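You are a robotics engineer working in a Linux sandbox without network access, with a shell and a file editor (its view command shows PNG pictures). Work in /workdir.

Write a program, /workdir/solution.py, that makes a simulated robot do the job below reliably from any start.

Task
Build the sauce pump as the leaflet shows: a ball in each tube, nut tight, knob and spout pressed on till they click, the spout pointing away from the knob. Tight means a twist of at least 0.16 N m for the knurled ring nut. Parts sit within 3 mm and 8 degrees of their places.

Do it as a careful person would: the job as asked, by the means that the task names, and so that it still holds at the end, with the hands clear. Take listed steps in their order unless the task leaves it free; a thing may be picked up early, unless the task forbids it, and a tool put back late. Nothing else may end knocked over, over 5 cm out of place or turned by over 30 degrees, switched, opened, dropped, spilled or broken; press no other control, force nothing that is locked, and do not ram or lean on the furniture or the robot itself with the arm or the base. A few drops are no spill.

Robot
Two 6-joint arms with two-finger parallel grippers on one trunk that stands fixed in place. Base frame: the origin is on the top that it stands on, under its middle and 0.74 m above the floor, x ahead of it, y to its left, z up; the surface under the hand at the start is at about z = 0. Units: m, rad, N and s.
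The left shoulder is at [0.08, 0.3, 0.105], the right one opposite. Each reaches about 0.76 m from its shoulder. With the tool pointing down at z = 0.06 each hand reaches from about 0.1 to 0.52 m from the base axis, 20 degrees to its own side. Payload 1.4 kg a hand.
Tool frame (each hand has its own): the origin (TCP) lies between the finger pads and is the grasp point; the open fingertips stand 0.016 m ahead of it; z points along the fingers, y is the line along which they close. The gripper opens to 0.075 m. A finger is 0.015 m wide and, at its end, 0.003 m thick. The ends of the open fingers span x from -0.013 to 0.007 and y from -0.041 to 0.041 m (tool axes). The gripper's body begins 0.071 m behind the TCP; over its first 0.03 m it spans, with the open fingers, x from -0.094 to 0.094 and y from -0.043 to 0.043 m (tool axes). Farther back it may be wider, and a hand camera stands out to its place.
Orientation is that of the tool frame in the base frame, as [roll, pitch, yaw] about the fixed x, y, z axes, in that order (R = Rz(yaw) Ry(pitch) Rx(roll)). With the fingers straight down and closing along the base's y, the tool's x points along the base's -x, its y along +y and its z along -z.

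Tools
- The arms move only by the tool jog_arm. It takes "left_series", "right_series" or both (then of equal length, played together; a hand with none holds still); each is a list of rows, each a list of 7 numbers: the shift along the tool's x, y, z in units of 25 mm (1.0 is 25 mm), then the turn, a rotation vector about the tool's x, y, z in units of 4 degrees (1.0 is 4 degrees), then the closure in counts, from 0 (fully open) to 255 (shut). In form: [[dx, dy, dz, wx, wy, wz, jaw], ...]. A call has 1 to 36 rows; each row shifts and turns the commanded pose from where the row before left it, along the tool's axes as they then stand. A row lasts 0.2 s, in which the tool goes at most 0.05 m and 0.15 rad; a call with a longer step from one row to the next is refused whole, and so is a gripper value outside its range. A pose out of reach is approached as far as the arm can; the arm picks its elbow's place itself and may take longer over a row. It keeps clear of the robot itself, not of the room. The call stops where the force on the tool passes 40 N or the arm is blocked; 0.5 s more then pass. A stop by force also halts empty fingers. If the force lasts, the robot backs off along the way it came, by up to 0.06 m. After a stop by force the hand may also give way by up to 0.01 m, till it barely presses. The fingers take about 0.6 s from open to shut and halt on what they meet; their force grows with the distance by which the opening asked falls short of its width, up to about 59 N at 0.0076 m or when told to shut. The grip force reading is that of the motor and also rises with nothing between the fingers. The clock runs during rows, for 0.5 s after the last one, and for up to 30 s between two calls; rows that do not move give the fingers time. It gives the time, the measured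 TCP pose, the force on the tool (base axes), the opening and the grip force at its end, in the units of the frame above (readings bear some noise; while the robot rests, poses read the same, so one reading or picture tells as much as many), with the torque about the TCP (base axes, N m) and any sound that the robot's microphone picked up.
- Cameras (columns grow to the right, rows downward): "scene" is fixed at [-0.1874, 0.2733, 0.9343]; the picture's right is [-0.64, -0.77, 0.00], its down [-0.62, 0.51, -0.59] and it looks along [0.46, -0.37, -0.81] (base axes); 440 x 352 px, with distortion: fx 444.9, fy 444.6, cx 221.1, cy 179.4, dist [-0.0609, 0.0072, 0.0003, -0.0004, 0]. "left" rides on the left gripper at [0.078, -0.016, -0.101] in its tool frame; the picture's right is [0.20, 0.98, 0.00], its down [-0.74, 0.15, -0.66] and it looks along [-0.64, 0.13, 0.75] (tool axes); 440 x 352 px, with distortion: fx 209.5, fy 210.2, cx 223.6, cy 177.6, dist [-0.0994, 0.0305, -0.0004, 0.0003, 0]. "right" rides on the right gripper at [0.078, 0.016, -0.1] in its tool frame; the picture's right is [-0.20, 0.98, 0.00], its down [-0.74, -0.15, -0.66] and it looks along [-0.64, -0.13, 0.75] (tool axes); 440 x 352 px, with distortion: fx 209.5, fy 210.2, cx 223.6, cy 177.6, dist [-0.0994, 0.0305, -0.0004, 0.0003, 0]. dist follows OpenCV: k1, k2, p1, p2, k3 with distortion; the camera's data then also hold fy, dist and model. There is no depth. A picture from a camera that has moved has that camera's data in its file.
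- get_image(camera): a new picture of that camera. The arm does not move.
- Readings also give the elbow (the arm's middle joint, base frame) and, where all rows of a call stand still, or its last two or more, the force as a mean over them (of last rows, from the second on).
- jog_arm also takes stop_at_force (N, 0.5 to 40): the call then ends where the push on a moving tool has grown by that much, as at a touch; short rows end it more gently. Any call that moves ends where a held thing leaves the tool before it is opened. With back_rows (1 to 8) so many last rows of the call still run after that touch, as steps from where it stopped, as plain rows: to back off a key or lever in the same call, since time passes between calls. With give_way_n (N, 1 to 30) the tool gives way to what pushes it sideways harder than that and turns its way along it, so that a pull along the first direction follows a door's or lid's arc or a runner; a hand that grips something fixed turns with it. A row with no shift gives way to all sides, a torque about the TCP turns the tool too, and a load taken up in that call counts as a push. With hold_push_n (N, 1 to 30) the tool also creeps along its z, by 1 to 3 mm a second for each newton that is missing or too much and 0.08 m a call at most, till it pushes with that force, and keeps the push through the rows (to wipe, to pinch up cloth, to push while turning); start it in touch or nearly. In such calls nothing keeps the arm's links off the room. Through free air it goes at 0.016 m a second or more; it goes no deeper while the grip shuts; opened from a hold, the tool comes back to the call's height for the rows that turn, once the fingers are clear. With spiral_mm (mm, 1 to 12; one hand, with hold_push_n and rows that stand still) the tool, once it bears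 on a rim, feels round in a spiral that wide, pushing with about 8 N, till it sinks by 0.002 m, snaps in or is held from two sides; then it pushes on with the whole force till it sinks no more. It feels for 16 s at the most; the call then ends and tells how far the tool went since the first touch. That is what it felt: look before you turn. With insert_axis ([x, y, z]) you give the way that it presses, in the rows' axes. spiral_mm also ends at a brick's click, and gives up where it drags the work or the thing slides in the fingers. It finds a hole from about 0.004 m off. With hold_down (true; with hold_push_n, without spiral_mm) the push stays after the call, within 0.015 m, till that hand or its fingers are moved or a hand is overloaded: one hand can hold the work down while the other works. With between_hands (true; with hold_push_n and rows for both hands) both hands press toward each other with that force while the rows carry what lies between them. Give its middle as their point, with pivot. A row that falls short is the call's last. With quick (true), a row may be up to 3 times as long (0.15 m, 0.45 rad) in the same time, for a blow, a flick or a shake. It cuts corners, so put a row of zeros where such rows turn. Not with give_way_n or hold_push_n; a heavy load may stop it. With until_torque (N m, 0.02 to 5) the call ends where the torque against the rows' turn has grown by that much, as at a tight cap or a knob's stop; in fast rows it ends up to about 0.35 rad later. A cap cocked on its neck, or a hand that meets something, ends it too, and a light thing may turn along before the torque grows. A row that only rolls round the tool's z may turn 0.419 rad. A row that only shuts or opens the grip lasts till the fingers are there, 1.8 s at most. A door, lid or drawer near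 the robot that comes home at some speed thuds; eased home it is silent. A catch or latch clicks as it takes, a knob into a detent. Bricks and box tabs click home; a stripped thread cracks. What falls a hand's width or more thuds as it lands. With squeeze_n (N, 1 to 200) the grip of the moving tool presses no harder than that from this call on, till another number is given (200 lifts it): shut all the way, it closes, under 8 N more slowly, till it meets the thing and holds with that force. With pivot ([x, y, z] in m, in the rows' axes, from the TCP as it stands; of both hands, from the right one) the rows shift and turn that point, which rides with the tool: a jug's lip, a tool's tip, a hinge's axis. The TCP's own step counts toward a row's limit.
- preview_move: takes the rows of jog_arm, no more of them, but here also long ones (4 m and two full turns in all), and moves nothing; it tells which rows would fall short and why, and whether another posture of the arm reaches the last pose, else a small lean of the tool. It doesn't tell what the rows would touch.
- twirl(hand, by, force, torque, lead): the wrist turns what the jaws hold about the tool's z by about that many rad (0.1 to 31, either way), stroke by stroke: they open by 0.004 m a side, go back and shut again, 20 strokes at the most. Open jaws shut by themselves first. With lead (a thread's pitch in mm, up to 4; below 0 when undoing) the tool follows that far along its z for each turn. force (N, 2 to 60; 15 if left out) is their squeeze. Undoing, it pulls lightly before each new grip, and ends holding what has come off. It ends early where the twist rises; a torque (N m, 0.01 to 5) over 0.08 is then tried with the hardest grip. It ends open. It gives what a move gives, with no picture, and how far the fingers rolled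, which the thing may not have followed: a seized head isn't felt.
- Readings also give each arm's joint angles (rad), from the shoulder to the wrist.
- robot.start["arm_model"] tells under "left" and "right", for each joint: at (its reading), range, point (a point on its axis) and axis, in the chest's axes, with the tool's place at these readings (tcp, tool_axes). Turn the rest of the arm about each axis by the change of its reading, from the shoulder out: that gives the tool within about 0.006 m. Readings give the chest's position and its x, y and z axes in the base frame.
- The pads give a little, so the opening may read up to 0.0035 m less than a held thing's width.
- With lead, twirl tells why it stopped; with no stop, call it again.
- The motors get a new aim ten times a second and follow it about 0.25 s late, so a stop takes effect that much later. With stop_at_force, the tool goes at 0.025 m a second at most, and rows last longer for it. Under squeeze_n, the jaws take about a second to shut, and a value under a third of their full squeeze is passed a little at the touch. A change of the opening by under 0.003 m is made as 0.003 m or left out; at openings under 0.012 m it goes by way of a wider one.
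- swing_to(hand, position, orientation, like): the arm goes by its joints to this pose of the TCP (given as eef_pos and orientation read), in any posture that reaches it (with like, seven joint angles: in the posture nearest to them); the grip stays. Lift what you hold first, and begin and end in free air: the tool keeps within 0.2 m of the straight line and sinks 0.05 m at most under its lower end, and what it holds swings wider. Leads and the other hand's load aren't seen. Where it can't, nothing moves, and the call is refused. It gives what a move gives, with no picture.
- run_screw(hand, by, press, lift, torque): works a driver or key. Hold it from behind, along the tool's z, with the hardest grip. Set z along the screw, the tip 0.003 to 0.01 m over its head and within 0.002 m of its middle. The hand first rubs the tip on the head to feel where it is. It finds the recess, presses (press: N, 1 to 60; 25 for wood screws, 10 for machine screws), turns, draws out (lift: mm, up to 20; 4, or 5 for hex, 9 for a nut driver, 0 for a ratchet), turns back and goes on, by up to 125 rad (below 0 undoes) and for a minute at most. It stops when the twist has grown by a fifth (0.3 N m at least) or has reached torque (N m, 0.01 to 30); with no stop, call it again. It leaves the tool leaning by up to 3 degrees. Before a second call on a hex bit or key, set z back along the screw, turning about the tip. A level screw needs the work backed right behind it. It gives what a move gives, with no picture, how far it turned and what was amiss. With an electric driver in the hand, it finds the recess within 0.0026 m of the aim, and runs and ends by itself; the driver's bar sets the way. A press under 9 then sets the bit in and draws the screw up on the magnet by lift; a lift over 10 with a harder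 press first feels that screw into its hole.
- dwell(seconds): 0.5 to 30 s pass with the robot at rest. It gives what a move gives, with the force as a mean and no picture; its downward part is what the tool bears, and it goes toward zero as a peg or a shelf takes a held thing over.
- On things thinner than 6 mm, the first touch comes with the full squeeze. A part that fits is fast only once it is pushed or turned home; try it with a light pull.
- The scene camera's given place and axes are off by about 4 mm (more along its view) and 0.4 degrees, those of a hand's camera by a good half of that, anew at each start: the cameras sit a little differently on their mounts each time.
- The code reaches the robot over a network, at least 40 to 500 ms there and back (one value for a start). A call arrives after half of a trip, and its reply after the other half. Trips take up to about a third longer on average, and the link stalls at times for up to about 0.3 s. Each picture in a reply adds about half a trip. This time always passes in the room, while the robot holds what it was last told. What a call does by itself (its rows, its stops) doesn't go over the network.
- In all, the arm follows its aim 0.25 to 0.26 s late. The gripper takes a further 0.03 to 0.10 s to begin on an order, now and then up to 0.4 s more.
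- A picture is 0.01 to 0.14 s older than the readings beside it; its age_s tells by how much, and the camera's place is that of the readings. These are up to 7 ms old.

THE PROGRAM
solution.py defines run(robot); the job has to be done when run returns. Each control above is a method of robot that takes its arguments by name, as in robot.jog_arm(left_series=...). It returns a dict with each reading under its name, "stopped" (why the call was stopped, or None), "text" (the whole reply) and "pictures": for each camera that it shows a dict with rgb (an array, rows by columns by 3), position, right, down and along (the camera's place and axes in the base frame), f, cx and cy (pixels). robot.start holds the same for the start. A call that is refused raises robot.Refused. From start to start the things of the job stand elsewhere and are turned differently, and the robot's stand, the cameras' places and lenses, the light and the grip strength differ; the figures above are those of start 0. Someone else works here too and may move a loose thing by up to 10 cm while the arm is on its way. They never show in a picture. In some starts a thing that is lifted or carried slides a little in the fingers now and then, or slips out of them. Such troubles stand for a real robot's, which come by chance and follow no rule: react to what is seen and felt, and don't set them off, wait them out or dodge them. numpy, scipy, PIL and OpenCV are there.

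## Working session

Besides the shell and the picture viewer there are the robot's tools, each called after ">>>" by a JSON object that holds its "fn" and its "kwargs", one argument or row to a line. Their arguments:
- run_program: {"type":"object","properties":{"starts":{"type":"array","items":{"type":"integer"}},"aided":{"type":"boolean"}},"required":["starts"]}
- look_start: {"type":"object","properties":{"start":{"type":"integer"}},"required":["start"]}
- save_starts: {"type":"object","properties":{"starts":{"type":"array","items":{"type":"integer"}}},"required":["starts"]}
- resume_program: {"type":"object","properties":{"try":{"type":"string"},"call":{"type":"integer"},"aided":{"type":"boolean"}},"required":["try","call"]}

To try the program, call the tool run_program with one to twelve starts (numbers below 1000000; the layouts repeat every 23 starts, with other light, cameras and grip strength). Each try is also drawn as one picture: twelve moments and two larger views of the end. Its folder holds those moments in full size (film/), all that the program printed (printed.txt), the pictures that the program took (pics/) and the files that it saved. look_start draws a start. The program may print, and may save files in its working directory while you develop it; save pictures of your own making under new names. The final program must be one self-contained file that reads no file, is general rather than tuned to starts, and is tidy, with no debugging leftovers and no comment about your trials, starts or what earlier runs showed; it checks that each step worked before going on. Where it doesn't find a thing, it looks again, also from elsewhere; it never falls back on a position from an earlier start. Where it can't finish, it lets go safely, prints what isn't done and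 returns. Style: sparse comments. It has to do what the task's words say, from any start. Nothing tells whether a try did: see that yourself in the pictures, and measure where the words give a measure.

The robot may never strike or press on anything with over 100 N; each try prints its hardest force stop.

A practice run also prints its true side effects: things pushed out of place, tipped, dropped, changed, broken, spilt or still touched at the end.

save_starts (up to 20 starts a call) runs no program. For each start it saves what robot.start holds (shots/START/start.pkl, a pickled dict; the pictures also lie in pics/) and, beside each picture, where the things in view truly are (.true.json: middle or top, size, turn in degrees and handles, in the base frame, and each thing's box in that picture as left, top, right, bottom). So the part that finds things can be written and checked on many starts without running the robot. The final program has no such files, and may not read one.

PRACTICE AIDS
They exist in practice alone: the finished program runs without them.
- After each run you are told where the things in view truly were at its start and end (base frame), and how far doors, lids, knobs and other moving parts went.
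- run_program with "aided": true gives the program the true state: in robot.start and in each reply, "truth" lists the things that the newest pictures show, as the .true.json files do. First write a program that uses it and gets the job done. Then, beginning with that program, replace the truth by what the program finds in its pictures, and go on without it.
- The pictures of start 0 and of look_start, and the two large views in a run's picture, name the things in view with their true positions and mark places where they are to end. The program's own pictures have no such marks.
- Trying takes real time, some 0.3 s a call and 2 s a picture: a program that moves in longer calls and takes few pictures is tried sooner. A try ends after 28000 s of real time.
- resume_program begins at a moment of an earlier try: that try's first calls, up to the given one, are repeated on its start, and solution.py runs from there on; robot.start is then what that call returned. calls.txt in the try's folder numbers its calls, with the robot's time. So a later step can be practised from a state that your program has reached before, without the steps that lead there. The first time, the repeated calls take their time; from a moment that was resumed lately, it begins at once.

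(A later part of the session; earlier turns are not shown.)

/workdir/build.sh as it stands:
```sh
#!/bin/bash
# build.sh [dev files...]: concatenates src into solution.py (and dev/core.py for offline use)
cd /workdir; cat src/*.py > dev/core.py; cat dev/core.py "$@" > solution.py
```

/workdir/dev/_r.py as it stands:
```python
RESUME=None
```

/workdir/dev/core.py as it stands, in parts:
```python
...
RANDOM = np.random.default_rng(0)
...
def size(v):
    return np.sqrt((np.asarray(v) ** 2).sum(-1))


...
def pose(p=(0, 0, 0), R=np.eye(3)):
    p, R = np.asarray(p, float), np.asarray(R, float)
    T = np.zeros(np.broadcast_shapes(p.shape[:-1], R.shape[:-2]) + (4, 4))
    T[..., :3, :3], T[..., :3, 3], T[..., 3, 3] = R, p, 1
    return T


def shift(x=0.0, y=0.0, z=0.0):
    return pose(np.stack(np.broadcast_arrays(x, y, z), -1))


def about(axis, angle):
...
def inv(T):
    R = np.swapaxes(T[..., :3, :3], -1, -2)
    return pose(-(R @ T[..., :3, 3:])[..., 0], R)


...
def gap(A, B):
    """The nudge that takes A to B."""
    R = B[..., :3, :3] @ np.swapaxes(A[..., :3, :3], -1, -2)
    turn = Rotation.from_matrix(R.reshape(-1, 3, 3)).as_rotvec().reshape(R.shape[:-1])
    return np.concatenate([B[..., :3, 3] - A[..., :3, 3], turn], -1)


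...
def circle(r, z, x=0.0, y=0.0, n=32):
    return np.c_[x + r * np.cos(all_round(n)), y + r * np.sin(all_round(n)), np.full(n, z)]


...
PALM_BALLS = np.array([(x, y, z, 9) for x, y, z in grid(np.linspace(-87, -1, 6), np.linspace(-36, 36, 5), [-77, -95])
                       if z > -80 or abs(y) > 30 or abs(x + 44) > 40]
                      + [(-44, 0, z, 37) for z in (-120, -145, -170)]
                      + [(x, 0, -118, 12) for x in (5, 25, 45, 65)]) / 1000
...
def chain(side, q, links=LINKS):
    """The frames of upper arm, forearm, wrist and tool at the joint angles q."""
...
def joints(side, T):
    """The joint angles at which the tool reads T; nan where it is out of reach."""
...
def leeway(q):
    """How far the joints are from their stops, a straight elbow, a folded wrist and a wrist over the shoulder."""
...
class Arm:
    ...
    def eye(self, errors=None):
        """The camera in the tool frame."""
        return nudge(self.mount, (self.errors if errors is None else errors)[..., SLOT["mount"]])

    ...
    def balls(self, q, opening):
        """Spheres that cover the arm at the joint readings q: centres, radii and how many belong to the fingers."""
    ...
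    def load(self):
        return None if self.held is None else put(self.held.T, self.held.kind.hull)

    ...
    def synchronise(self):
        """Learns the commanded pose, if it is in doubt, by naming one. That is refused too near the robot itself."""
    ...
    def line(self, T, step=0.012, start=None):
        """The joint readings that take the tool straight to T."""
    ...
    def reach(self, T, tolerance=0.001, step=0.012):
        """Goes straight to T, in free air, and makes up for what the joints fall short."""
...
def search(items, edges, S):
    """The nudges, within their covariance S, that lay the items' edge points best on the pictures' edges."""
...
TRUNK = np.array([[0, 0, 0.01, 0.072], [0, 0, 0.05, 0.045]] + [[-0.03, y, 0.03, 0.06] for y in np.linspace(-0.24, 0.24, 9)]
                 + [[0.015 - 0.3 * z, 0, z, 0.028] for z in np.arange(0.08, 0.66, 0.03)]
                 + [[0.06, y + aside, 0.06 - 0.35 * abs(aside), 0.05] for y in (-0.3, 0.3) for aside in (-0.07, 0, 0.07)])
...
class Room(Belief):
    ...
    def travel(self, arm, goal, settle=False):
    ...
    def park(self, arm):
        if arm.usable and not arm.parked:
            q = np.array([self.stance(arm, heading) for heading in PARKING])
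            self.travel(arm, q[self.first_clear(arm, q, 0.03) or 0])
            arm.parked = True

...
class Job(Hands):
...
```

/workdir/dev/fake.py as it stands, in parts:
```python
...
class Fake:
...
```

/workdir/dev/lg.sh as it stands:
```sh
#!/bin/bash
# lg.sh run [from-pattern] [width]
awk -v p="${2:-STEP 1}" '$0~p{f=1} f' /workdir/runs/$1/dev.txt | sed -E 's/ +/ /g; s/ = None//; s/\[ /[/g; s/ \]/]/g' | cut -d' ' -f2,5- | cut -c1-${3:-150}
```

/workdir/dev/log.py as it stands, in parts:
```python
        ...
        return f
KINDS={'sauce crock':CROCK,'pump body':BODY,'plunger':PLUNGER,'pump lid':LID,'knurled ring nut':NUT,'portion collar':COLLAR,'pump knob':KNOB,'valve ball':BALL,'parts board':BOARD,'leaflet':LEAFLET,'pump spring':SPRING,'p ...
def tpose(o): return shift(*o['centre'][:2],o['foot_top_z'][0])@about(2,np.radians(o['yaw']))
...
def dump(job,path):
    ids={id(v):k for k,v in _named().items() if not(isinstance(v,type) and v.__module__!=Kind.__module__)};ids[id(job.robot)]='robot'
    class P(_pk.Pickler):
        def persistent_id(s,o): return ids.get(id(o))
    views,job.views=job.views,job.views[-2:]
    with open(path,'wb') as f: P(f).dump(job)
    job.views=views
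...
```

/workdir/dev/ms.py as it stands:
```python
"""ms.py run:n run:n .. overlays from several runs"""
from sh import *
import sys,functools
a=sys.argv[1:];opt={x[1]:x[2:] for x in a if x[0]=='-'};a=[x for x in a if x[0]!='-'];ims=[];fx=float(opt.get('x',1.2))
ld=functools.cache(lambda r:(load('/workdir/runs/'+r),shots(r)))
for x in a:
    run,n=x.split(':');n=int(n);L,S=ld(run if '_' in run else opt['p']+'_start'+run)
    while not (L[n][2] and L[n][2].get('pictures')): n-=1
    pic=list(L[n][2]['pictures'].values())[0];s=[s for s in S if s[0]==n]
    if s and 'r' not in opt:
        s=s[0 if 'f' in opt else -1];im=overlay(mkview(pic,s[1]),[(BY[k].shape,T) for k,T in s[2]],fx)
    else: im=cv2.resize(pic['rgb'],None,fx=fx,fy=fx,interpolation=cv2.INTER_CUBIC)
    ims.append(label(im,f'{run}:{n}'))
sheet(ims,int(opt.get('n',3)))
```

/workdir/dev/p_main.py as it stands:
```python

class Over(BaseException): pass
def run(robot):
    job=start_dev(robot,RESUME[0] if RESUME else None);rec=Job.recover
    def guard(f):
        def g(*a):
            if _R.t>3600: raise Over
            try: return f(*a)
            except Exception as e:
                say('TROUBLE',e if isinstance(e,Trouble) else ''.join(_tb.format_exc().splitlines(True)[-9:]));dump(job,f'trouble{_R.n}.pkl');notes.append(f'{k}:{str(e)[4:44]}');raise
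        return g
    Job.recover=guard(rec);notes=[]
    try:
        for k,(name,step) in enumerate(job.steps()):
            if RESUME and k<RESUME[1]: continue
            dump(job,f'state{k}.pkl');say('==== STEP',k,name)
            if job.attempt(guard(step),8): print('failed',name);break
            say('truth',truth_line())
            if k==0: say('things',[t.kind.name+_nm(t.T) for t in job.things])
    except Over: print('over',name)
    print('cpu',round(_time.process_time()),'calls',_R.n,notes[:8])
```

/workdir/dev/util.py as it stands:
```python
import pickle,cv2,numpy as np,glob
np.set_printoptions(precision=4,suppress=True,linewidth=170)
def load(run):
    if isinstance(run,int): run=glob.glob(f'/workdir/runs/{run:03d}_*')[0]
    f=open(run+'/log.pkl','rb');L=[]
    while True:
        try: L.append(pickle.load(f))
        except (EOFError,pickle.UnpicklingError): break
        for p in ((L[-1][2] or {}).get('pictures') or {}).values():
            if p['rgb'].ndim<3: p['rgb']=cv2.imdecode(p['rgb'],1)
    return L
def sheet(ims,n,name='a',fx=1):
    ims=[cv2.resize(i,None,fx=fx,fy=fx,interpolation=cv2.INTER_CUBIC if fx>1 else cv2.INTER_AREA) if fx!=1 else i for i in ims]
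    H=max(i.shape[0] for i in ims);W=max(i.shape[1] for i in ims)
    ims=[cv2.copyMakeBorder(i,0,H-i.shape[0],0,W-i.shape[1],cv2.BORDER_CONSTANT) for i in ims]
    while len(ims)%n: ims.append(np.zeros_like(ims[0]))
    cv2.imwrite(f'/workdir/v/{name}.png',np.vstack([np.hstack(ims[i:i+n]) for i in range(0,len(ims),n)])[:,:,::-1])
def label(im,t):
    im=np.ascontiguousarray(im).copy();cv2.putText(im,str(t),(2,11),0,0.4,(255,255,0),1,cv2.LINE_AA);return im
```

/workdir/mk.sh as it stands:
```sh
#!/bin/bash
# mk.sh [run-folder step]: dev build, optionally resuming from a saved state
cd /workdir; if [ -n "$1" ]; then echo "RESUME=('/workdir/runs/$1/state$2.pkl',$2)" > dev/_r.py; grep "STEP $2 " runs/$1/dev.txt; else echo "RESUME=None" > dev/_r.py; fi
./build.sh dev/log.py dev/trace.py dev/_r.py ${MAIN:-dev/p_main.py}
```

```bash
cd /workdir; dev/lg.sh 035_start232 "STEP 2" 170 | grep -v "height\|sink" | head -70; grep -n "things" runs/035_start232/dev.txt | cut -c1-900
```

```text
82 ==== STEP 2 ball in the big tube
83 plan ball seat 6 = (left T[-6.8 -1.8 18.1]l158y-165 . 0.033 seat 7) T[-6.8 -1.8 18.1]l158y-165
83 > pick left ball T[-6.8 -1.8 18.1]l158y-165 . 0.033
85 look left ball = True leaf+80 croc+38 nut+49 coll+64 spou+41 ball+67/2.2mm P39
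86 reach T[337. 285.3 38.7]l158y179 0.002 miss [1.1 0.2 1.3] bias [0. 0. 0. 0. 0. 0.]
87 REFIT ball 0.45>0.60 [1. 0.1 0. 0. 0. -0.]
87 look left ball = True croc+36 nut+49 coll+62 spou+43 ball+45/0.3mm P36
88 reach T[338.2 285.4 38.9]l158y179 0.002 miss [0.7 -0.2 0.2] bias [0. 0. 0. 0. 0. 0.]
89 look left ball = True croc+35 nut+46 coll+63 spou+42 ball+63/0.1mm P35
92 reach T[346.5 285.1 18.5]l158y179 0.001 miss [0.4 -0.7 -0.3] bias [-2. 6. -1. -10. -5. -1.]
93 REFIT ball 0.30>0.57 [1.5 -0.6 0. 0. -0. -0.]
93 look left ball = True croc+34 nut+45 coll+63 spou+38 ball+30/0.1mm P34
95 reach T[348. 284.5 18.6]l158y179 0.001 miss [-0.7 -0.8 -0.4] bias [1. 10. -3. -9. -6. 1.]
96 look left ball = True croc+52 nut+45 coll+66 spou+39 ball+58/0.2mm P52
97 set_jaw 0 20 w 11.6
99 look left ball croc+41 coll+64 spou+41 P41 held T[1.3 0. 19.6]l158y-164
99 plan ball seat 20 = (left T[-6. -1.6 18.6]l158y-165 . 0.000 seat 7) T[-6. -1.6 18.6]l158y-165
99 > lower left seat 7
101 look left ball leaf+82 croc+42 body+42 plun+36 nut+55 P42 held T[1.3 0. 19.6]l158y-164
103 reach T[507.9 163.1 161.7]l157y161 0.001 miss [-0.6 0.3 0.2] bias [1. -0. 0. -3. -1. -0.]
104 look left ball leaf+84 croc+46 body+47 nut+55 P47 held T[1.3 0. 19.6]l158y-164
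105 > release left 0.021
106 TEXT None ['heard: thud']
106 set_jaw 0.021 w 20.4
107 > peer -0.031
109 look left body = True croc+80 plun+53 nut+50 body+39/0.0mm P60
109 peer -0.031 = .
109 tube_holds ball -0.031 = True
109 truth crock [0.491, 0.14] [0.0, 0.11] y-137 t0 | body [0.489, 0.139] [0.008, 0.138] y-138 t0 | ball [0.512, 0.161] [0.02, 0.041] y57 t65
109 ==== STEP 3 ball in the small tube
111 !! plan no hand can take the ball to its place
111 TROUBLE no hand can take the ball to its place
111 > look_over ball T[78.9 -5.6 0.]l0y-155
113 look left ball = True boar+74 ball+68/1.4mm P0
113 look_over ball T[78.9 -5.6 0.]l0y-155 = True
113 !! plan no hand can take the ball to its place
113 TROUBLE no hand can take the ball to its place
114 > look_over ball T[79.1 -4.6 -0.]l0y-155
116 look left ball = True boar+76 ball+65/0.2mm P0
116 look_over ball T[79.1 -4.6 -0.]l0y-155 = True
116 !! plan no hand can take the ball to its place
116 TROUBLE no hand can take the ball to its place
117 > look_over ball T[79.2 -4.6 -0.]l0y-155
119 look left ball = True boar+72 knob+55 coll+59 ball+65/0.4mm P0
119 look_over ball T[79.2 -4.6 -0.]l0y-155 = True
119 !! plan no hand can take the ball to its place
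119 TROUBLE no hand can take the ball to its place
120 > look_over ball T[78.9 -4.6 0.1]l0y-155
122 look left ball = True boar+74 knob+53 coll+60 ball+69/0.1mm P0
122 look_over ball T[78.9 -4.6 0.1]l0y-155 = True
122 !! plan no hand can take the ball to its place
122 TROUBLE no hand can take the ball to its place
123 > look_over ball T[79. -4.6 0.]l0y-155
125 look left ball = True boar+74 knob+52 coll+57 ball+67/0.2mm P19
125 look_over ball T[79. -4.6 0.]l0y-155 = True
125 !! plan no hand can take the ball to its place
125 TROUBLE no hand can take the ball to its place
126 > look_over ball T[79. -4.6 0.1]l0y-155
128 look left ball = True boar+67 knob+53 coll+61 ball+68/0.1mm P0
128 look_over ball T[79. -4.6 0.1]l0y-155 = True
128 !! plan no hand can take the ball to its place
128 TROUBLE no hand can take the ball to its place
129 > look_over ball T[79. -4.6 0.]l0y-155
131 look left ball = True boar+71 knob+56 coll+59 ball+67/0.1mm P0
131 look_over ball T[79. -4.6 0.]l0y-155 = True
131 !! plan no hand can take the ball to its place
131 TROUBLE no hand can take the ball to its place
73:  36  130.8  49.6  things ['leafletT[ 541.5 -141.    -0.3]l0y-165', 'boardT[218.4  70.9   0.2]l0y-159', 'crockT[492.9 140.6   0.5]l0y-138', 'knobT[368.3  12.8   0. ]l0y-56', 'lidT[829.2 194.8  -0. ]l0y120', 'bodyT[693.5 404.8   0.1]l0y-104', 'plungerT[642.7 242.6  -0. ]l0y-2', 'nutT[489.3 306.    0.3]l0y-106', 'collarT[377.2 215.9   0. ]l0y-167', 'collarT[325.3 -41.7   0. ]l0y37', 'spoutT[294.4 297.   24.9]l106y-151', 'springT[161.2 262.4   0. ]l0y-25', 'ballT[350.6 284.3   0. ]l0y-16', 'ballT[78.9 -5.6  0. ]l0y-155']
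```

```bash
cd /workdir; dev/py - <<'E'
from rp import *
import glob
for d in ['035_start232','033_start209','030_start25']:
    L=load('/workdir/runs/'+d);seen=[]
    for i,(n,k,r) in enumerate(L[:135]):
        for o in (r.get('truth') or []) if r.get('pictures') else []:
            if o['name']=='valve ball' and not any(size(np.subtract(o['centre'],c))<.002 for c in seen):
                seen.append(o['centre']);print(d,i,round(r['time']),o['centre'])
E
dev/py ms.py -p035 232:113 232:116 232:119 232:128 -x1.6 -n2
```

```text
035_start232 0 0 [0.346, 0.283, 0.007]Traceback (most recent call last):
  File "<stdin>", line 8, in <module>
KeyError: 'time'
```

```bash
cd /workdir; dev/py - <<'E'
from rp import *
import glob
for d in ['035_start232','033_start209','030_start25']:
    L=load('/workdir/runs/'+d);seen=[]
    for i,(n,k,r) in enumerate(L[:135]):
        for o in (r.get('truth') or []) if r.get('pictures') else []:
            if o['name']=='valve ball' and not any(size(np.subtract(o['centre'],c))<.002 for c in seen):
                seen.append(o['centre']);print(d,i,o['centre'])
E
```

```text
035_start232 0 [0.346, 0.283, 0.007]
035_start232 7 [0.079, -0.009, 0.007]
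035_start232 99 [0.347, 0.282, 0.032]
035_start232 101 [0.504, 0.163, 0.157]
035_start232 104 [0.506, 0.162, 0.15]
035_start232 109 [0.512, 0.161, 0.031]
033_start209 0 [0.346, 0.283, 0.007]
033_start209 7 [0.079, -0.009, 0.007]
033_start209 73 [0.347, 0.283, 0.035]
033_start209 75 [0.508, 0.162, 0.158]
033_start209 80 [0.51, 0.162, 0.147]
033_start209 84 [0.51, 0.163, 0.15]
033_start209 89 [0.514, 0.161, 0.031]
033_start209 103 [0.078, -0.008, 0.03]
033_start209 105 [0.464, 0.114, 0.156]
033_start209 108 [0.467, 0.117, 0.151]
033_start209 113 [0.467, 0.116, 0.031]
030_start25 0 [0.346, 0.283, 0.007]
030_start25 7 [0.079, -0.009, 0.007]
```

View /workdir/v/a.png

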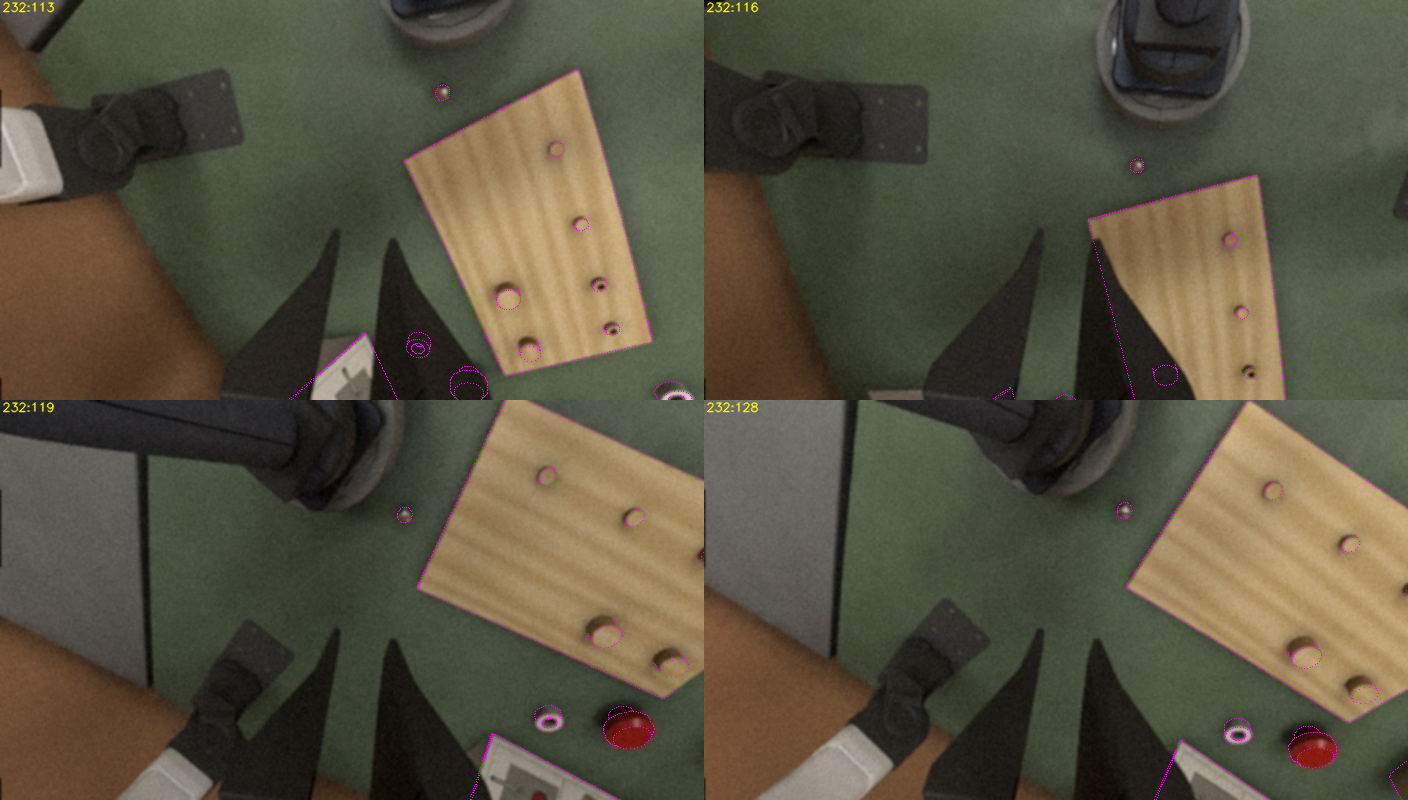

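```bash
cd /workdir; grep -l preview dev/*.py; ls dev; dev/py - <<'E'
from rp import *
import glob,re,collections
C=collections.Counter()
for d in sorted(glob.glob('/workdir/runs/03[0-5]_*')):
    try: L=load(d)
    except Exception as e: continue
    for i,(n,k,r) in enumerate(L):
        t=r.get('text','')
        for m in re.findall(r'(\w+) hand out of reach.*?\(row[^:]*: ([^;]*);',t):
            s=m[0];C[m[1]]+=1
            if '231' not in d: print(d[-12:],i,s,m[1][:40],np.round(r[s+'_eef_pos'],3),np.round(r[s+'_joint angles'],2),round(r[s+'_gripper_width'],3))
print(C)
E
```

```text
dev/p_self.py
_m.py
_r.py
_t.py
ba.py
ba2.py
ba7.pkl
ba7b.pkl
bl.py
bl2.py
boxcal.py
cal_cache.py
core.py
crops.py
e1.py
e2.py
ed.py
em.py
em2.py
em7.pkl
fake.py
fallback_029.py
fg.py
fing.py
fing2.py
fr.py
fr2.py
geo.py
gl.py
h1.py
h2.py
h3.py
hx.py
hx2.py
ie.py
kin.py
lag.pkl
lagscan.py
lead.py
lg.sh
log.py
mass.py
ms.py
mv.py
nutlog.py
nutraw.py
ov.py
p_dith.py
p_exp.py
p_fric.py
p_grip.py
p_main.py
p_press.py
p_self.py
p_survey.py
pe.py
pl.py
pl2.py
poses7.pkl
pro.py
py
rp.py
rv.py
s1.py
s2.py
s3.py
s4.py
s5.py
s6.py
s7.py
sc.py
self2.py
self_ev.pkl
self_ev.py
sh.py
shapes0.py
sl.py
sp.py
sp2.pkl
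sp2.py
spb.py
spf.py
t1.py
t2.py
tr.py
trace.py
util.py
x_knob.py
x_nut.py
033_start200 161 right the arm would meet the robot's body [ 0.119 -0.407  0.068] [-1.42  0.14  0.    2.18  1.39  1.39  0.28] 0.046
033_start202 623 left the arm would meet the other arm [ 0.239 -0.155  0.183] [ 1.54  0.77  0.    1.01  1.34  2.61 -1.62] 0.029
033_start202 625 left the arm would meet the other arm [ 0.239 -0.152  0.188] [ 1.54  0.78  0.    0.97  1.41  2.62 -1.61] 0.029
033_start202 632 left the arm would meet the other arm [ 0.239 -0.14   0.248] [ 1.54  0.69  0.    0.88  1.48  2.6  -1.6 ] 0.029
033_start205 240 right the arm would meet the robot's body [0.108 0.005 0.027] [ 1.4  -0.03  0.    2.28  0.43  1.5  -0.13] 0.067
033_start205 253 left the arm would meet the robot's body [ 0.118 -0.011  0.021] [ 1.34 -0.05  0.    2.35  0.3   1.44 -0.21] 0.067
033_start208 672 right the arm can't take that pose from this p [ 0.011 -0.136  0.347] [ 2.07 -1.2   0.    2.12  0.67  1.82  0.1 ] 0.04
033_start208 682 left the arm would meet the other arm [ 0.119 -0.142  0.201] [1.55 0.51 0.   0.92 1.27 1.89 0.06] 0.0
034_start212 592 right the arm can't take that pose from this p [ 0.317 -0.148  0.15 ] [ 1.13 -0.21  0.    2.53  0.36  2.69 -1.92] 0.04
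034_start219 570 right the arm can't take that pose from this p [ 0.525 -0.485  0.022] [-0.36  0.87  0.    0.98  1.04  1.46 -0.62] 0.046
035_start236 245 left the arm would meet the robot's body [ 0.125 -0.061  0.16 ] [1.55 0.13 0.   1.59 1.08 2.13 1.  ] 0.015
Counter({"the arm would meet the robot's body": 10, 'the arm would meet the other arm': 4, "the arm can't take that pose from this posture": 3})
```

```bash
cd /workdir; cat dev/p_self.py dev/self_ev.py dev/self2.py; ls runs | cut -c1-3 | uniq | tr '\n' ' '; dev/py ms.py -p035 231:286 231:323 231:341 231:283 -x1.6 -n2 -r
```

```text
def run(robot):
    job=Job(robot);out=[]
    for arm in job.arms: arm.synchronise();arm.usable=True
    arm=job.arms[1];job.travel(job.arms[0],job.stance(job.arms[0],-0.4));cl=job.obstacles(arm,parked=True);t0=_time.time()
    while len(out)<420 and _time.time()-t0<900:
        q=RANDOM.uniform([-1.2,-1.45,1.9,-0.5,0.35,-2],[2.4,0.6,2.85,1.5,2.8,2])
        path=np.linspace(arm.aim,q,35);T=chain(arm.side,path)[3]
        if (abs(joints(arm.side,T)-path)>1e-3).any() or not np.isfinite(joints(arm.side,T)).all() or T[:,2,3].min()<0.02: continue
        c=cl(path,0.075,tips=0.02)
        if c[-1]>0.025 or c[-1]<-0.03 or c.argmin()<30: continue
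        rows=gap(np.eye(4),inv(T[:-1])@T[1:])/np.repeat([0.025,np.radians(4)],3)
        try: r=robot.preview_move(right_series=np.c_[rows,np.zeros(len(rows))].tolist())
        except robot.Refused as e: continue
        out.append((path,r['text']))
    _pk.dump(out,open('self.pkl','wb'));print(len(out));print([o[1][:400] for o in out if 'meet' in o[1]][:2])
from rp import *
import pickle,sys,glob,os,re
def calls(run):
    f=open(f'/workdir/runs/{run}/log.pkl','rb');L=[]
    while True:
        try: L.append(pickle.load(f))
        except Exception: return L
def J(r,side):
    return joints(1. if side=='left' else -1.,pose(r[side+'_eef_pos'],Rotation.from_euler('xyz',r[side+'_orientation']).as_matrix()))
out=[];allq=[]
for p in sorted(glob.glob('/workdir/runs/*/log.pkl')):
    run=p.split('/')[-2]
    L=calls(run);q={}
    for i,(n,a,r) in enumerate(L):
        if 'left_eef_pos' not in r: continue
        prev=dict(q)
        for s in('left','right'): q[s]=J(r,s)
        if n!='jog_arm': continue
        side='left' if 'left_series' in a else 'right'
        t=r.get('text','')
        bad='would meet' in t or 'blocked (' in t or "can't take" in t
        allq.append((side,q[side],q['left' if side=='right' else 'right'],r[side+'_gripper_width'],bad))
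        if bad:
            why=re.findall(r'row (\d+): ([^;]*); short by ([\d.]+)',t)
            out.append(dict(run=run,i=i,side=side,q=q[side],prev=prev[side],other=q['left' if side=='right' else 'right'],why=why,stop=r.get('stopped'),rows=a[side+'_series'],width=r[side+'_gripper_width']))
pickle.dump((out,allq),open('/workdir/dev/self_ev.pkl','wb'))
for e in out: print(e['run'],e['i'],e['side'],e['q'].round(2),e['other'].round(2),len(e['rows']),e['why'][:1],(e['stop'] or '')[25:80])
print(len(allq))
from rp import *
from fake import Fake
out,allq=pickle.load(open('/workdir/dev/self_ev.pkl','rb'))
j=Job(Fake(0));A={a.name:a for a in j.arms}
def names(f): return ['fing']*f+['palm']*(len(PALM_BALLS))+['cam']+['wrist']*3+['fore']*7+['upper']*7
def near(side,q,qo,w):
    a=A[side];o=j.other(a)
    c,r,f=a.balls(q,w);c2,r2,f2=o.balls(qo,.075);N=names(f)
    D=size(c[:,None]-c2)-r[:,None]-r2;i,k=np.unravel_index(D.argmin(),D.shape)
    feet=np.array([[0.06, 0.3 * b.side, z, 0.05] for z in (0.02, 0.06) for b in j.arms])
    res=[(round(D.min(),3),N[i],N[k],c[i].round(3),c2[k].round(3))]
    for B in (POLE,feet):
        D=size(c[:-7,None]-B[:,:3])-r[:-7,None]-B[:,3];i,k=np.unravel_index(D.argmin(),D.shape)
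        res.append((round(D.min(),3),N[i],c[i].round(3),B[k].round(2)))
    return res
for e in out:
    if e['run'][:3]=='020' and e['i']>150 and e['i']<170 or e['run'][:3]=='021' and e['i']>157: continue
    R=near(e['side'],e['q'],e['other'],e['width']);w=e['why'][0][1] if e['why'] else e['stop'][40:90]
    print(e['run'],e['i'],e['side'],w[-18:],*([R[0]] if 'other' in w else R[1:]))
004 005 006 007 008 009 010 011 012 013 014 015 016 017 018 019 020 021 022 023 024 025 026 027 028 029 030 031 032 033 034 035 
```

```bash
cd /workdir; cat > dev/p_trunk.py <<'E'
def run(robot):
    job=Job(robot);out=[]
    for arm in job.arms: arm.synchronise();arm.usable=True
    for arm in job.arms:
        for a in job.arms: job.park(a)
        job.travel(arm,joints(arm.side,shift(0.23,0.05*arm.side,0.12)@about(2,-arm.side*0.9)@about(1,np.pi-0.2)))
        t0=_time.time();n=0
        while n<450 and _time.time()-t0<700:
            kind=RANDOM.random()
            if kind<.6:
                b=RANDOM.uniform(-.5,1.4)*arm.side;z=RANDOM.choice([RANDOM.uniform(.015,.04),RANDOM.uniform(.04,.2)],p=[.7,.3])
                P=[-.02,0,z]+np.linspace(.2,.06,33)[:,None]*[np.cos(b),np.sin(b),0]
            else:
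                y=RANDOM.uniform(-.15,.25)*arm.side;z=RANDOM.choice([RANDOM.uniform(.015,.04),RANDOM.uniform(.04,.25)],p=[.6,.4])
                P=np.linspace([.2,y,z],[0,y,z],33)
            h=np.arctan2(P[16,1]-.3*arm.side,P[16,0]-.06)
            R=about(2,h+RANDOM.uniform(-1.2,1.2))@about(1,np.pi-RANDOM.uniform(-.2,.8))@about(2,RANDOM.uniform(-3,3))
            T=pose(P)@R;q=joints(arm.side,T)
            if (leeway(q)<0.03).any(): continue
            path=np.vstack([np.linspace(arm.aim,q[0],4)[:-1],q]);T=chain(arm.side,path)[3]
            rows=gap(np.eye(4),inv(T[:-1])@T[1:])/np.repeat([0.025,np.radians(4)],3);jaw=float(RANDOM.choice([0,128,255]))
            try: r=robot.preview_move(**{arm.name+'_series':np.c_[rows,np.full(len(rows),jaw)].tolist()})
            except robot.Refused as e: continue
            out.append((arm.name,path,jaw,r['text']));n+=1
    _pk.dump(out,open('trunk.pkl','wb'));print(len(out));print([o[3][:500] for o in out if 'meet' in o[3]][:2])
E
MAIN=dev/p_trunk.py ./mk.sh; sed -n 60,100p dev/trace.py; sed -i 's/^def run(robot):\n    job=Job/XX/' dev/p_trunk.py; head -c 600 dev/p_self.py | head -2
```

```text
    _read(s,reply)
    if _R and (reply.get('stopped') or any(w in reply['text'].lower() for w in ('sound','click','thud','hear','crack'))): say('TEXT',reply.get('stopped'),[l for l in reply['text'].splitlines() if l.startswith('heard')])
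Arm.read=_rd
def start_dev(robot,resume=None):
    global _R,_shots
    _R=Logged(robot);_shots=open('shots.pkl','wb')
    return Job(_R) if resume is None else undump(resume,_R)
def truth_line():
    return ' | '.join(f"{KINDS[o['name']].name} {o['centre'][:2]} {o['foot_top_z']} y{o['yaw']:.0f} t{o['tilt']}" for o in getattr(_R,'last',[]) if o['name'] in KINDS and o['foot_top_z'][1]>.012 and KINDS[o['name']] not in(LEAFLET,BOARD) and any(size(np.subtract(o['centre'],p['centre'])[:2])<.08 for p in _R.last if p['name']=='sauce crock'))
def run(robot):
    job=Job(robot);out=[]
```

View /workdir/v/a.png

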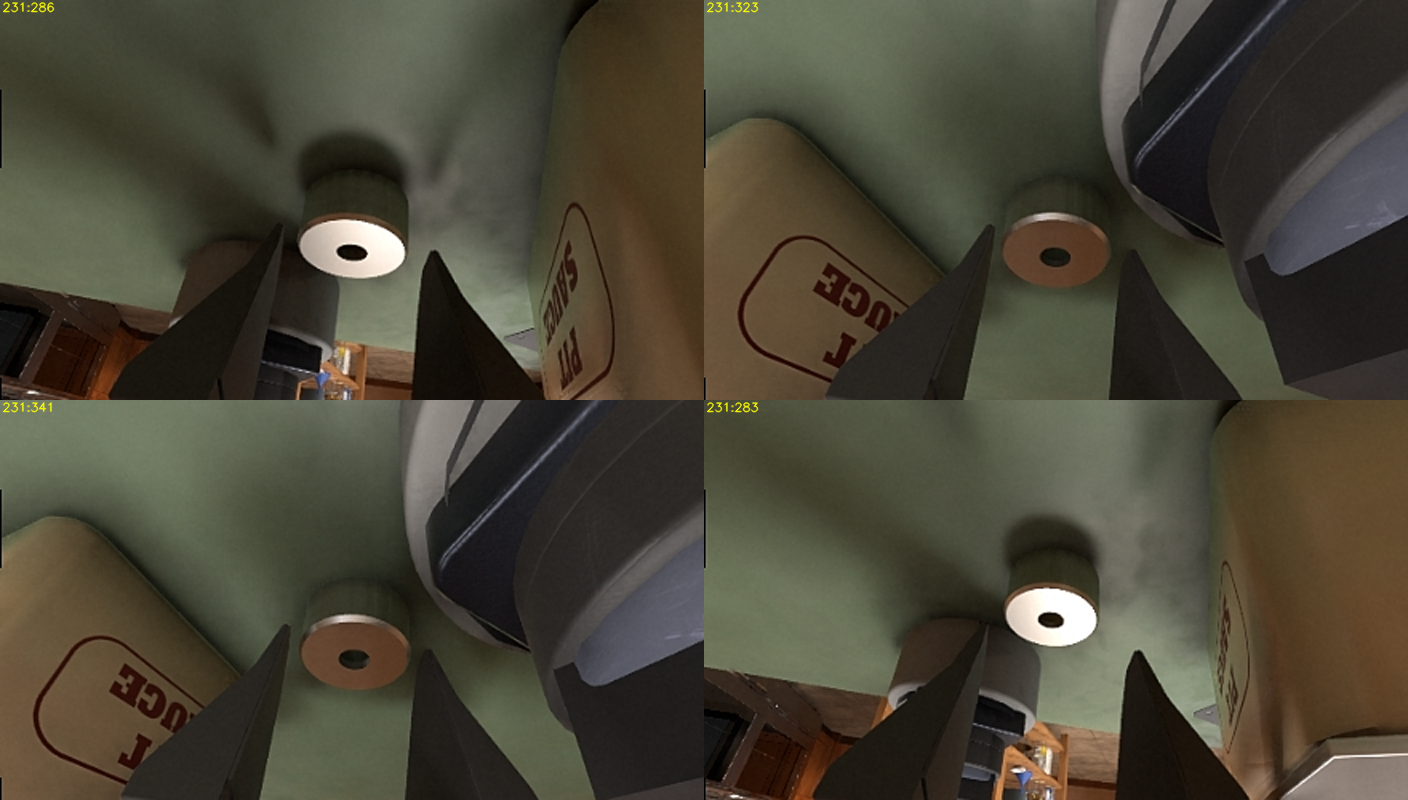

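```bash
cd /workdir; sed -i 's/0.05\*arm.side,0.12)/0.05*arm.side,0.17)/' dev/p_trunk.py; MAIN=dev/p_trunk.py ./mk.sh; tail -24 solution.py | head -6
```

```text
    job=Job(robot);out=[]
    for arm in job.arms: arm.synchronise();arm.usable=True
    for arm in job.arms:
        for a in job.arms: job.park(a)
        job.travel(arm,joints(arm.side,shift(0.23,0.05*arm.side,0.17)@about(2,-arm.side*0.9)@about(1,np.pi-0.2)))
        t0=_time.time();n=0
```

>>> {"fn": "run_program", "kwargs": {
  "starts": [1],
  "aided": true
}}

```text
start 1: the program ran to its end; ended at 128 s after 907 calls; force stops 0; side effects: none; picture: runs/036_start1/film.png
truly, at the start (base frame, m): sauce crock middle [0.19, -0.102, 0.055], turned 50.0 degrees; pump body middle [0.305, 0.081, 0.065], turned -131.0 degrees; valve ball middle [0.349, -0.37, 0.017], turned 20.0 degrees; pump spring middle [0.224, -0.308, 0.025], turned 148.0 degrees; plunger middle [0.311, -0.005, 0.058], turned -42.0 degrees; pump lid middle [0.276, 0.254, 0.009], turned -22.0 degrees; portion collar middle [0.557, -0.436, 0.007], turned 0.0 degrees; portion collar middle [0.478, -0.4, 0.007], turned -137.0 degrees; knurled ring nut middle [0.101, -0.012, 0.012], turned 134.0 degrees; pump knob middle [0.524, -0.301, 0.016], turned -75.0 degrees; pump spout middle [0.524, -0.566, 0.013], turned -133.0 degrees; parts board middle [0.364, -0.368, 0.014], turned -77.0 degrees
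truly, at the end (base frame, m): sauce crock middle [0.19, -0.102, 0.055], turned 50.0 degrees; pump body middle [0.305, 0.081, 0.065], turned -131.0 degrees; pump spring middle [0.224, -0.308, 0.025], turned 148.0 degrees; plunger middle [0.311, -0.005, 0.058], turned -42.0 degrees; pump lid middle [0.276, 0.254, 0.009], turned -22.0 degrees; portion collar middle [0.557, -0.436, 0.007], turned 0.0 degrees; portion collar middle [0.478, -0.4, 0.007], turned -137.0 degrees; knurled ring nut middle [0.101, -0.012, 0.012], turned 134.0 degrees; pump knob middle [0.524, -0.301, 0.016], turned -75.0 degrees; pump spout middle [0.524, -0.566, 0.013], turned -133.0 degrees; parts board middle [0.364, -0.368, 0.014], turned -77.0 degrees; leaflet middle [0.637, -0.093, 0.133], turned -75.0 degrees
900
["left hand would fall short: row 4, 5, 6, 7, 8, 9, 10, 11, 12, 13, 14, 15, 16, 17, 18, 19, 20, 21, 22, 23, 24, 25, 26, 27, 28, 29, 30, 31, 32, 33, 34, 35 (row 4: the arm would meet the robot's body; short by 0.006 m and 0.0 rad; no clear posture reaches the last pose from here)", "left hand would fall short: row 22, 23, 24, 25, 26, 27, 28, 29, 30, 31, 32, 33, 34, 35 (row 22: the arm would meet the robot's body; short by 0.008 m and 0.0 rad; no clear posture reaches the last pose from here)"]
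```

```bash
cd /workdir; cat > dev/tk.py <<'E'
from rp import *
from fake import Fake
import re,collections
out=pickle.load(open('/workdir/runs/036_start1/trunk.pkl','rb'));j=Job(Fake(1));A={a.name:a for a in j.arms}
S=[]
for name,path,jaw,t in out:
    m=re.search(r'\(row (\d+): ([^;]*); short by ([\d.]+) m and ([\d.]+)',t)
    if not m: S.append((name,path[3:],None,jaw,0));continue
    r=int(m[1])
    if 'body' in m[2] and r>4: S.append((name,path[3:r],path[r],jaw,float(m[3])))
    elif r>4: S.append((name,path[3:r],None,jaw,0))
if __name__=='__main__':
    print(len(S),sum(s[2] is not None for s in S),collections.Counter(s[4] for s in S).most_common(12))
    import matplotlib
E
dev/py tk.py 2>&1 | tail -3; dev/py - <<'E'
from tk import *
im=np.full((1000,1500,3),255,np.uint8)
C=[];R=[]
for name,free,hit,jaw,d in S:
    c,r,f=A[name].balls(free[-3::-3] if len(free)>3 else free[:1],.075);c=c[:,:-7].reshape(-1,3);C.append(c);R.append(np.tile(r[:-7],len(c)//(len(r)-7)))
C=np.vstack(C);R=np.concatenate(R)
for k,z in enumerate((.01,.03,.05,.08,.11,.15,.2,.26)):
    sub=np.full((500,375,3),255,np.uint8);rr=R**2-(C[:,2]-z)**2;i=rr>0
    for (x,y,_),r in zip(C[i],np.sqrt(rr[i])): cv2.circle(sub,(int((x+.1)*1250),int(250-y*1250)),max(int(r*1250),1),(200,160,120),-1)
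    for x,y,zz,r in TRUNK:
        if r>abs(zz-z): cv2.circle(sub,(int((x+.1)*1250),int(250-y*1250)),int(np.sqrt(r*r-(zz-z)**2)*1250),(0,0,255),1)
    for x in (0,.05,.1): cv2.line(sub,(int((x+.1)*1250),0),(int((x+.1)*1250),500),(0,0,0),1)
    for y in (-.1,0,.1): cv2.line(sub,(0,int(250-y*1250)),(375,int(250-y*1250)),(0,0,0),1)
    cv2.putText(sub,f'z={z}',(5,20),0,.7,(0,0,0),2);im[k//4*500:k//4*500+500,k%4*375:k%4*375+375]=sub
cv2.imwrite('/workdir/v/a.png',im)
E
```

```text
  File "/workdir/dev/tk.py", line 14, in <module>
    import matplotlib
ModuleNotFoundError: No module named 'matplotlib'
```

View /workdir/v/a.png

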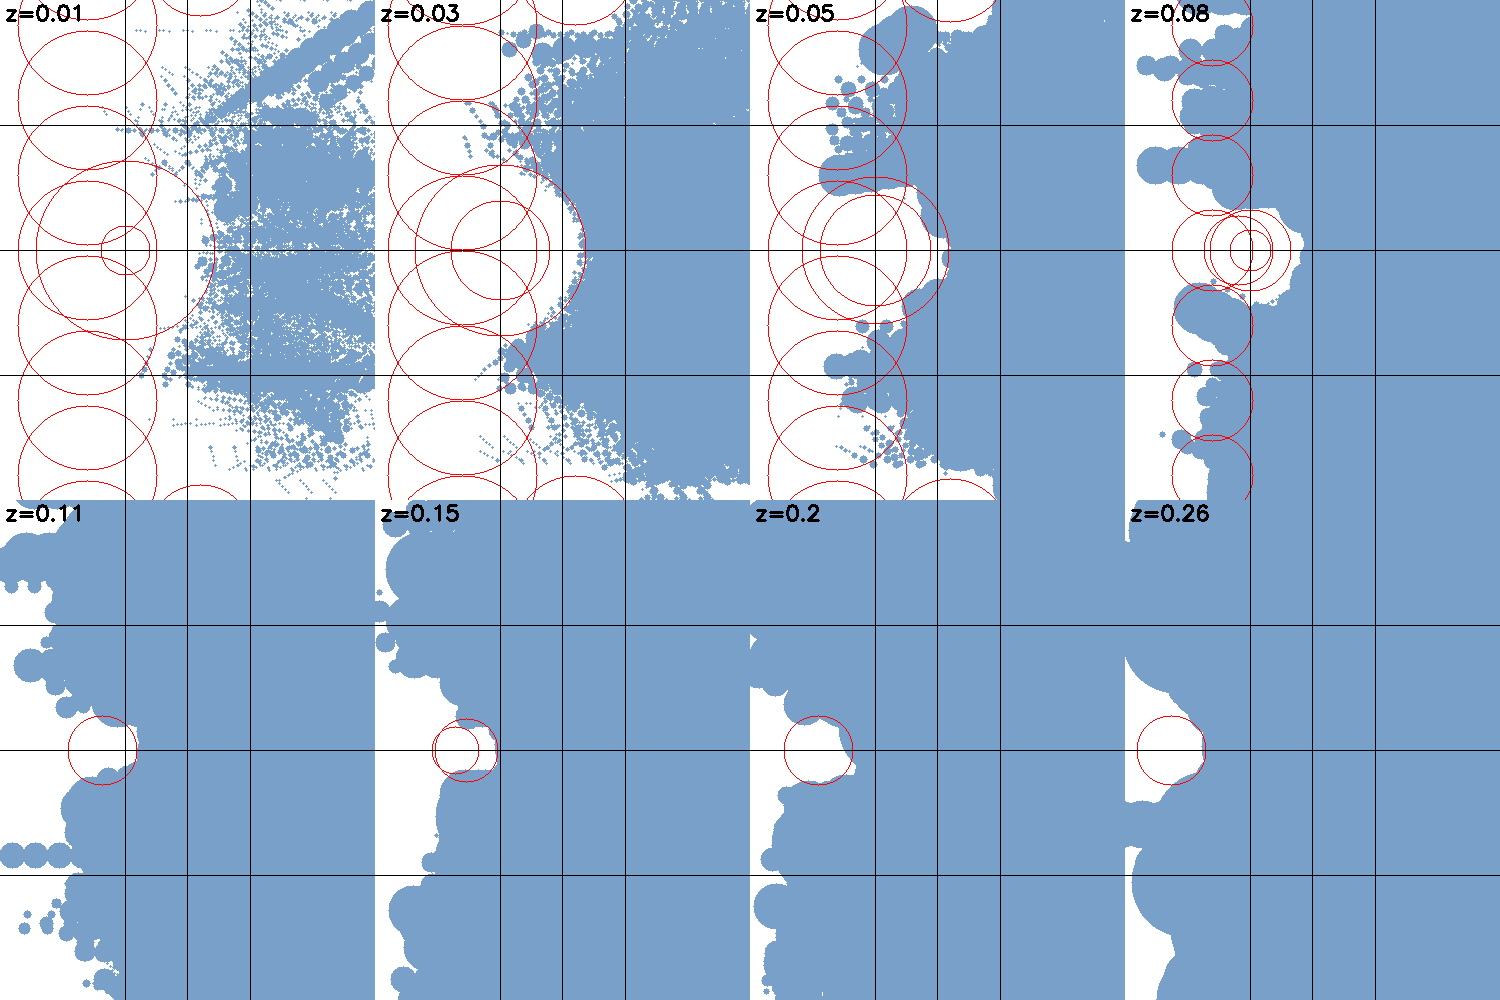

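```bash
cd /workdir; sed -i '/matplotlib/d' dev/tk.py; dev/py tk.py
```

```text
724 636 [(0.005, 132), (0.006, 126), (0.004, 122), (0.007, 100), (0.003, 89), (0, 88), (0.008, 39), (0.009, 28)]
```

```bash
cd /workdir; dev/py - <<'E'
from tk import *
from scipy.optimize import least_squares
B=[]
for name,free,hit,jaw,d in S:
    if hit is None: continue
    a=A[name];T0,T1=chain(a.side,free[-1])[3],chain(a.side,hit)[3];L=size(T1[:3,3]-T0[:3,3])
    B.append((name,hit+(free[-1]-hit)*min(d/L,1.5),jaw))
pickle.dump(B,open('/tmp/B.pkl','wb'))
for mode in ('open','jaw'):
    C=[]
    for name,q,jaw in B:
        c,r,f=A[name].balls(q,.075 if mode=='open' else .075*(1-jaw/255));C.append(c[:-7])
    C=np.array(C);r=r[:-7];N=np.array(['fing']*f+['palm']*(len(PALM_BALLS)-7)+['motor']*3+['rail']*4+['cam']+['wrist']*4+['fore']*7)
    def cyl(cx,R,H):
        a=size(C[...,:2]-[cx,0])-R;b=C[...,2]-H
        return np.hypot(a.clip(0),b.clip(0))+np.minimum(np.maximum(a,b),0)
    def dist(p):
        z=np.clip(C[...,2],.08,.66);pole=size(C-np.stack([p[6]-p[7]*z,0*z,z],-1))-p[8]
        return np.stack([cyl(*p[:3]),cyl(*p[3:6]),pole],1)-r
    res=least_squares(lambda p:dist(p).min((1,2)),[0,.07,.03,0,.045,.09,.015,.3,.028],loss='cauchy',f_scale=.003,x_scale=.01)
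    D=dist(res.x);m=D.min((1,2));k=D.min(2).argmin(1);i=D.min(1).argmin(1)
    print(mode,res.x.round(4),res.cost*1e3,np.percentile(m*1000,[1,5,25,50,75,95,99]).round(1))
    for kk in range(3):
        for n in np.unique(N):
            s=(k==kk)&(N[i]==n)
            if s.sum()>2: print('  ',kk,n,s.sum(),np.percentile(m[s]*1000,[0,10,50,90,100]).round(1))
E
```

```text
open [ 0.001  0.054  0.051 -0.001  0.036  0.095  0.03   0.301  0.015] 3.4306693344110193 [-11.9  -7.1  -1.6   0.2   2.6  94.5 146.8]
   0 cam 5 [-11.8 -11.2  -7.   -4.2  -2.5]
   0 fing 280 [-10.5  -1.8   0.4  93.7 173.7]
   0 palm 10 [ -6.4  -5.5  -0.5  18.9 153.3]
   1 cam 19 [-11.8 -10.4  -7.1  38.7 165. ]
   1 fing 113 [ -4.   -1.6   1.1   5.5 140.2]
   1 palm 29 [-9.7 -6.2 -2.6  0.1 10.9]
   2 cam 64 [-9.8 -5.7 -2.1  1.   2.5]
   2 fing 48 [-1.4  2.6  4.4  7.5  9.7]
   2 palm 21 [-1.9 -1.   2.6  5.4  7.9]
   2 rail 10 [-14.7  -8.9  -6.2  -1.7   0.3]
   2 wrist 33 [-16.7 -14.   -0.9   2.3   5.7]
jaw [-72.28   72.468   0.002   0.002   0.044   0.08    0.029   0.294   0.015] 4.559165024938635 [-17.3 -11.5  -3.7   0.6   7.   21.2  37.1]
   0 fing 247 [-23.8  -8.    1.   17.7 107.8]
   1 cam 14 [-16.4 -15.3  -8.9  -0.8   0.2]
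   1 fing 178 [-12.5  -8.7   0.7  13.8  32.6]
   1 palm 20 [-15.5  -9.1   4.3  11.   14.2]
   2 cam 66 [-9.4 -5.3 -1.   2.8 20.7]
   2 fing 29 [-5.1 -1.1  5.3 18.9 38.4]
   2 palm 32 [-1.5  1.3 16.7 25.6 30.3]
   2 rail 10 [-14.4  -8.4  -5.7   0.1   3.4]
   2 wrist 37 [-16.3 -12.7  -0.1  10.1  32.1]
```

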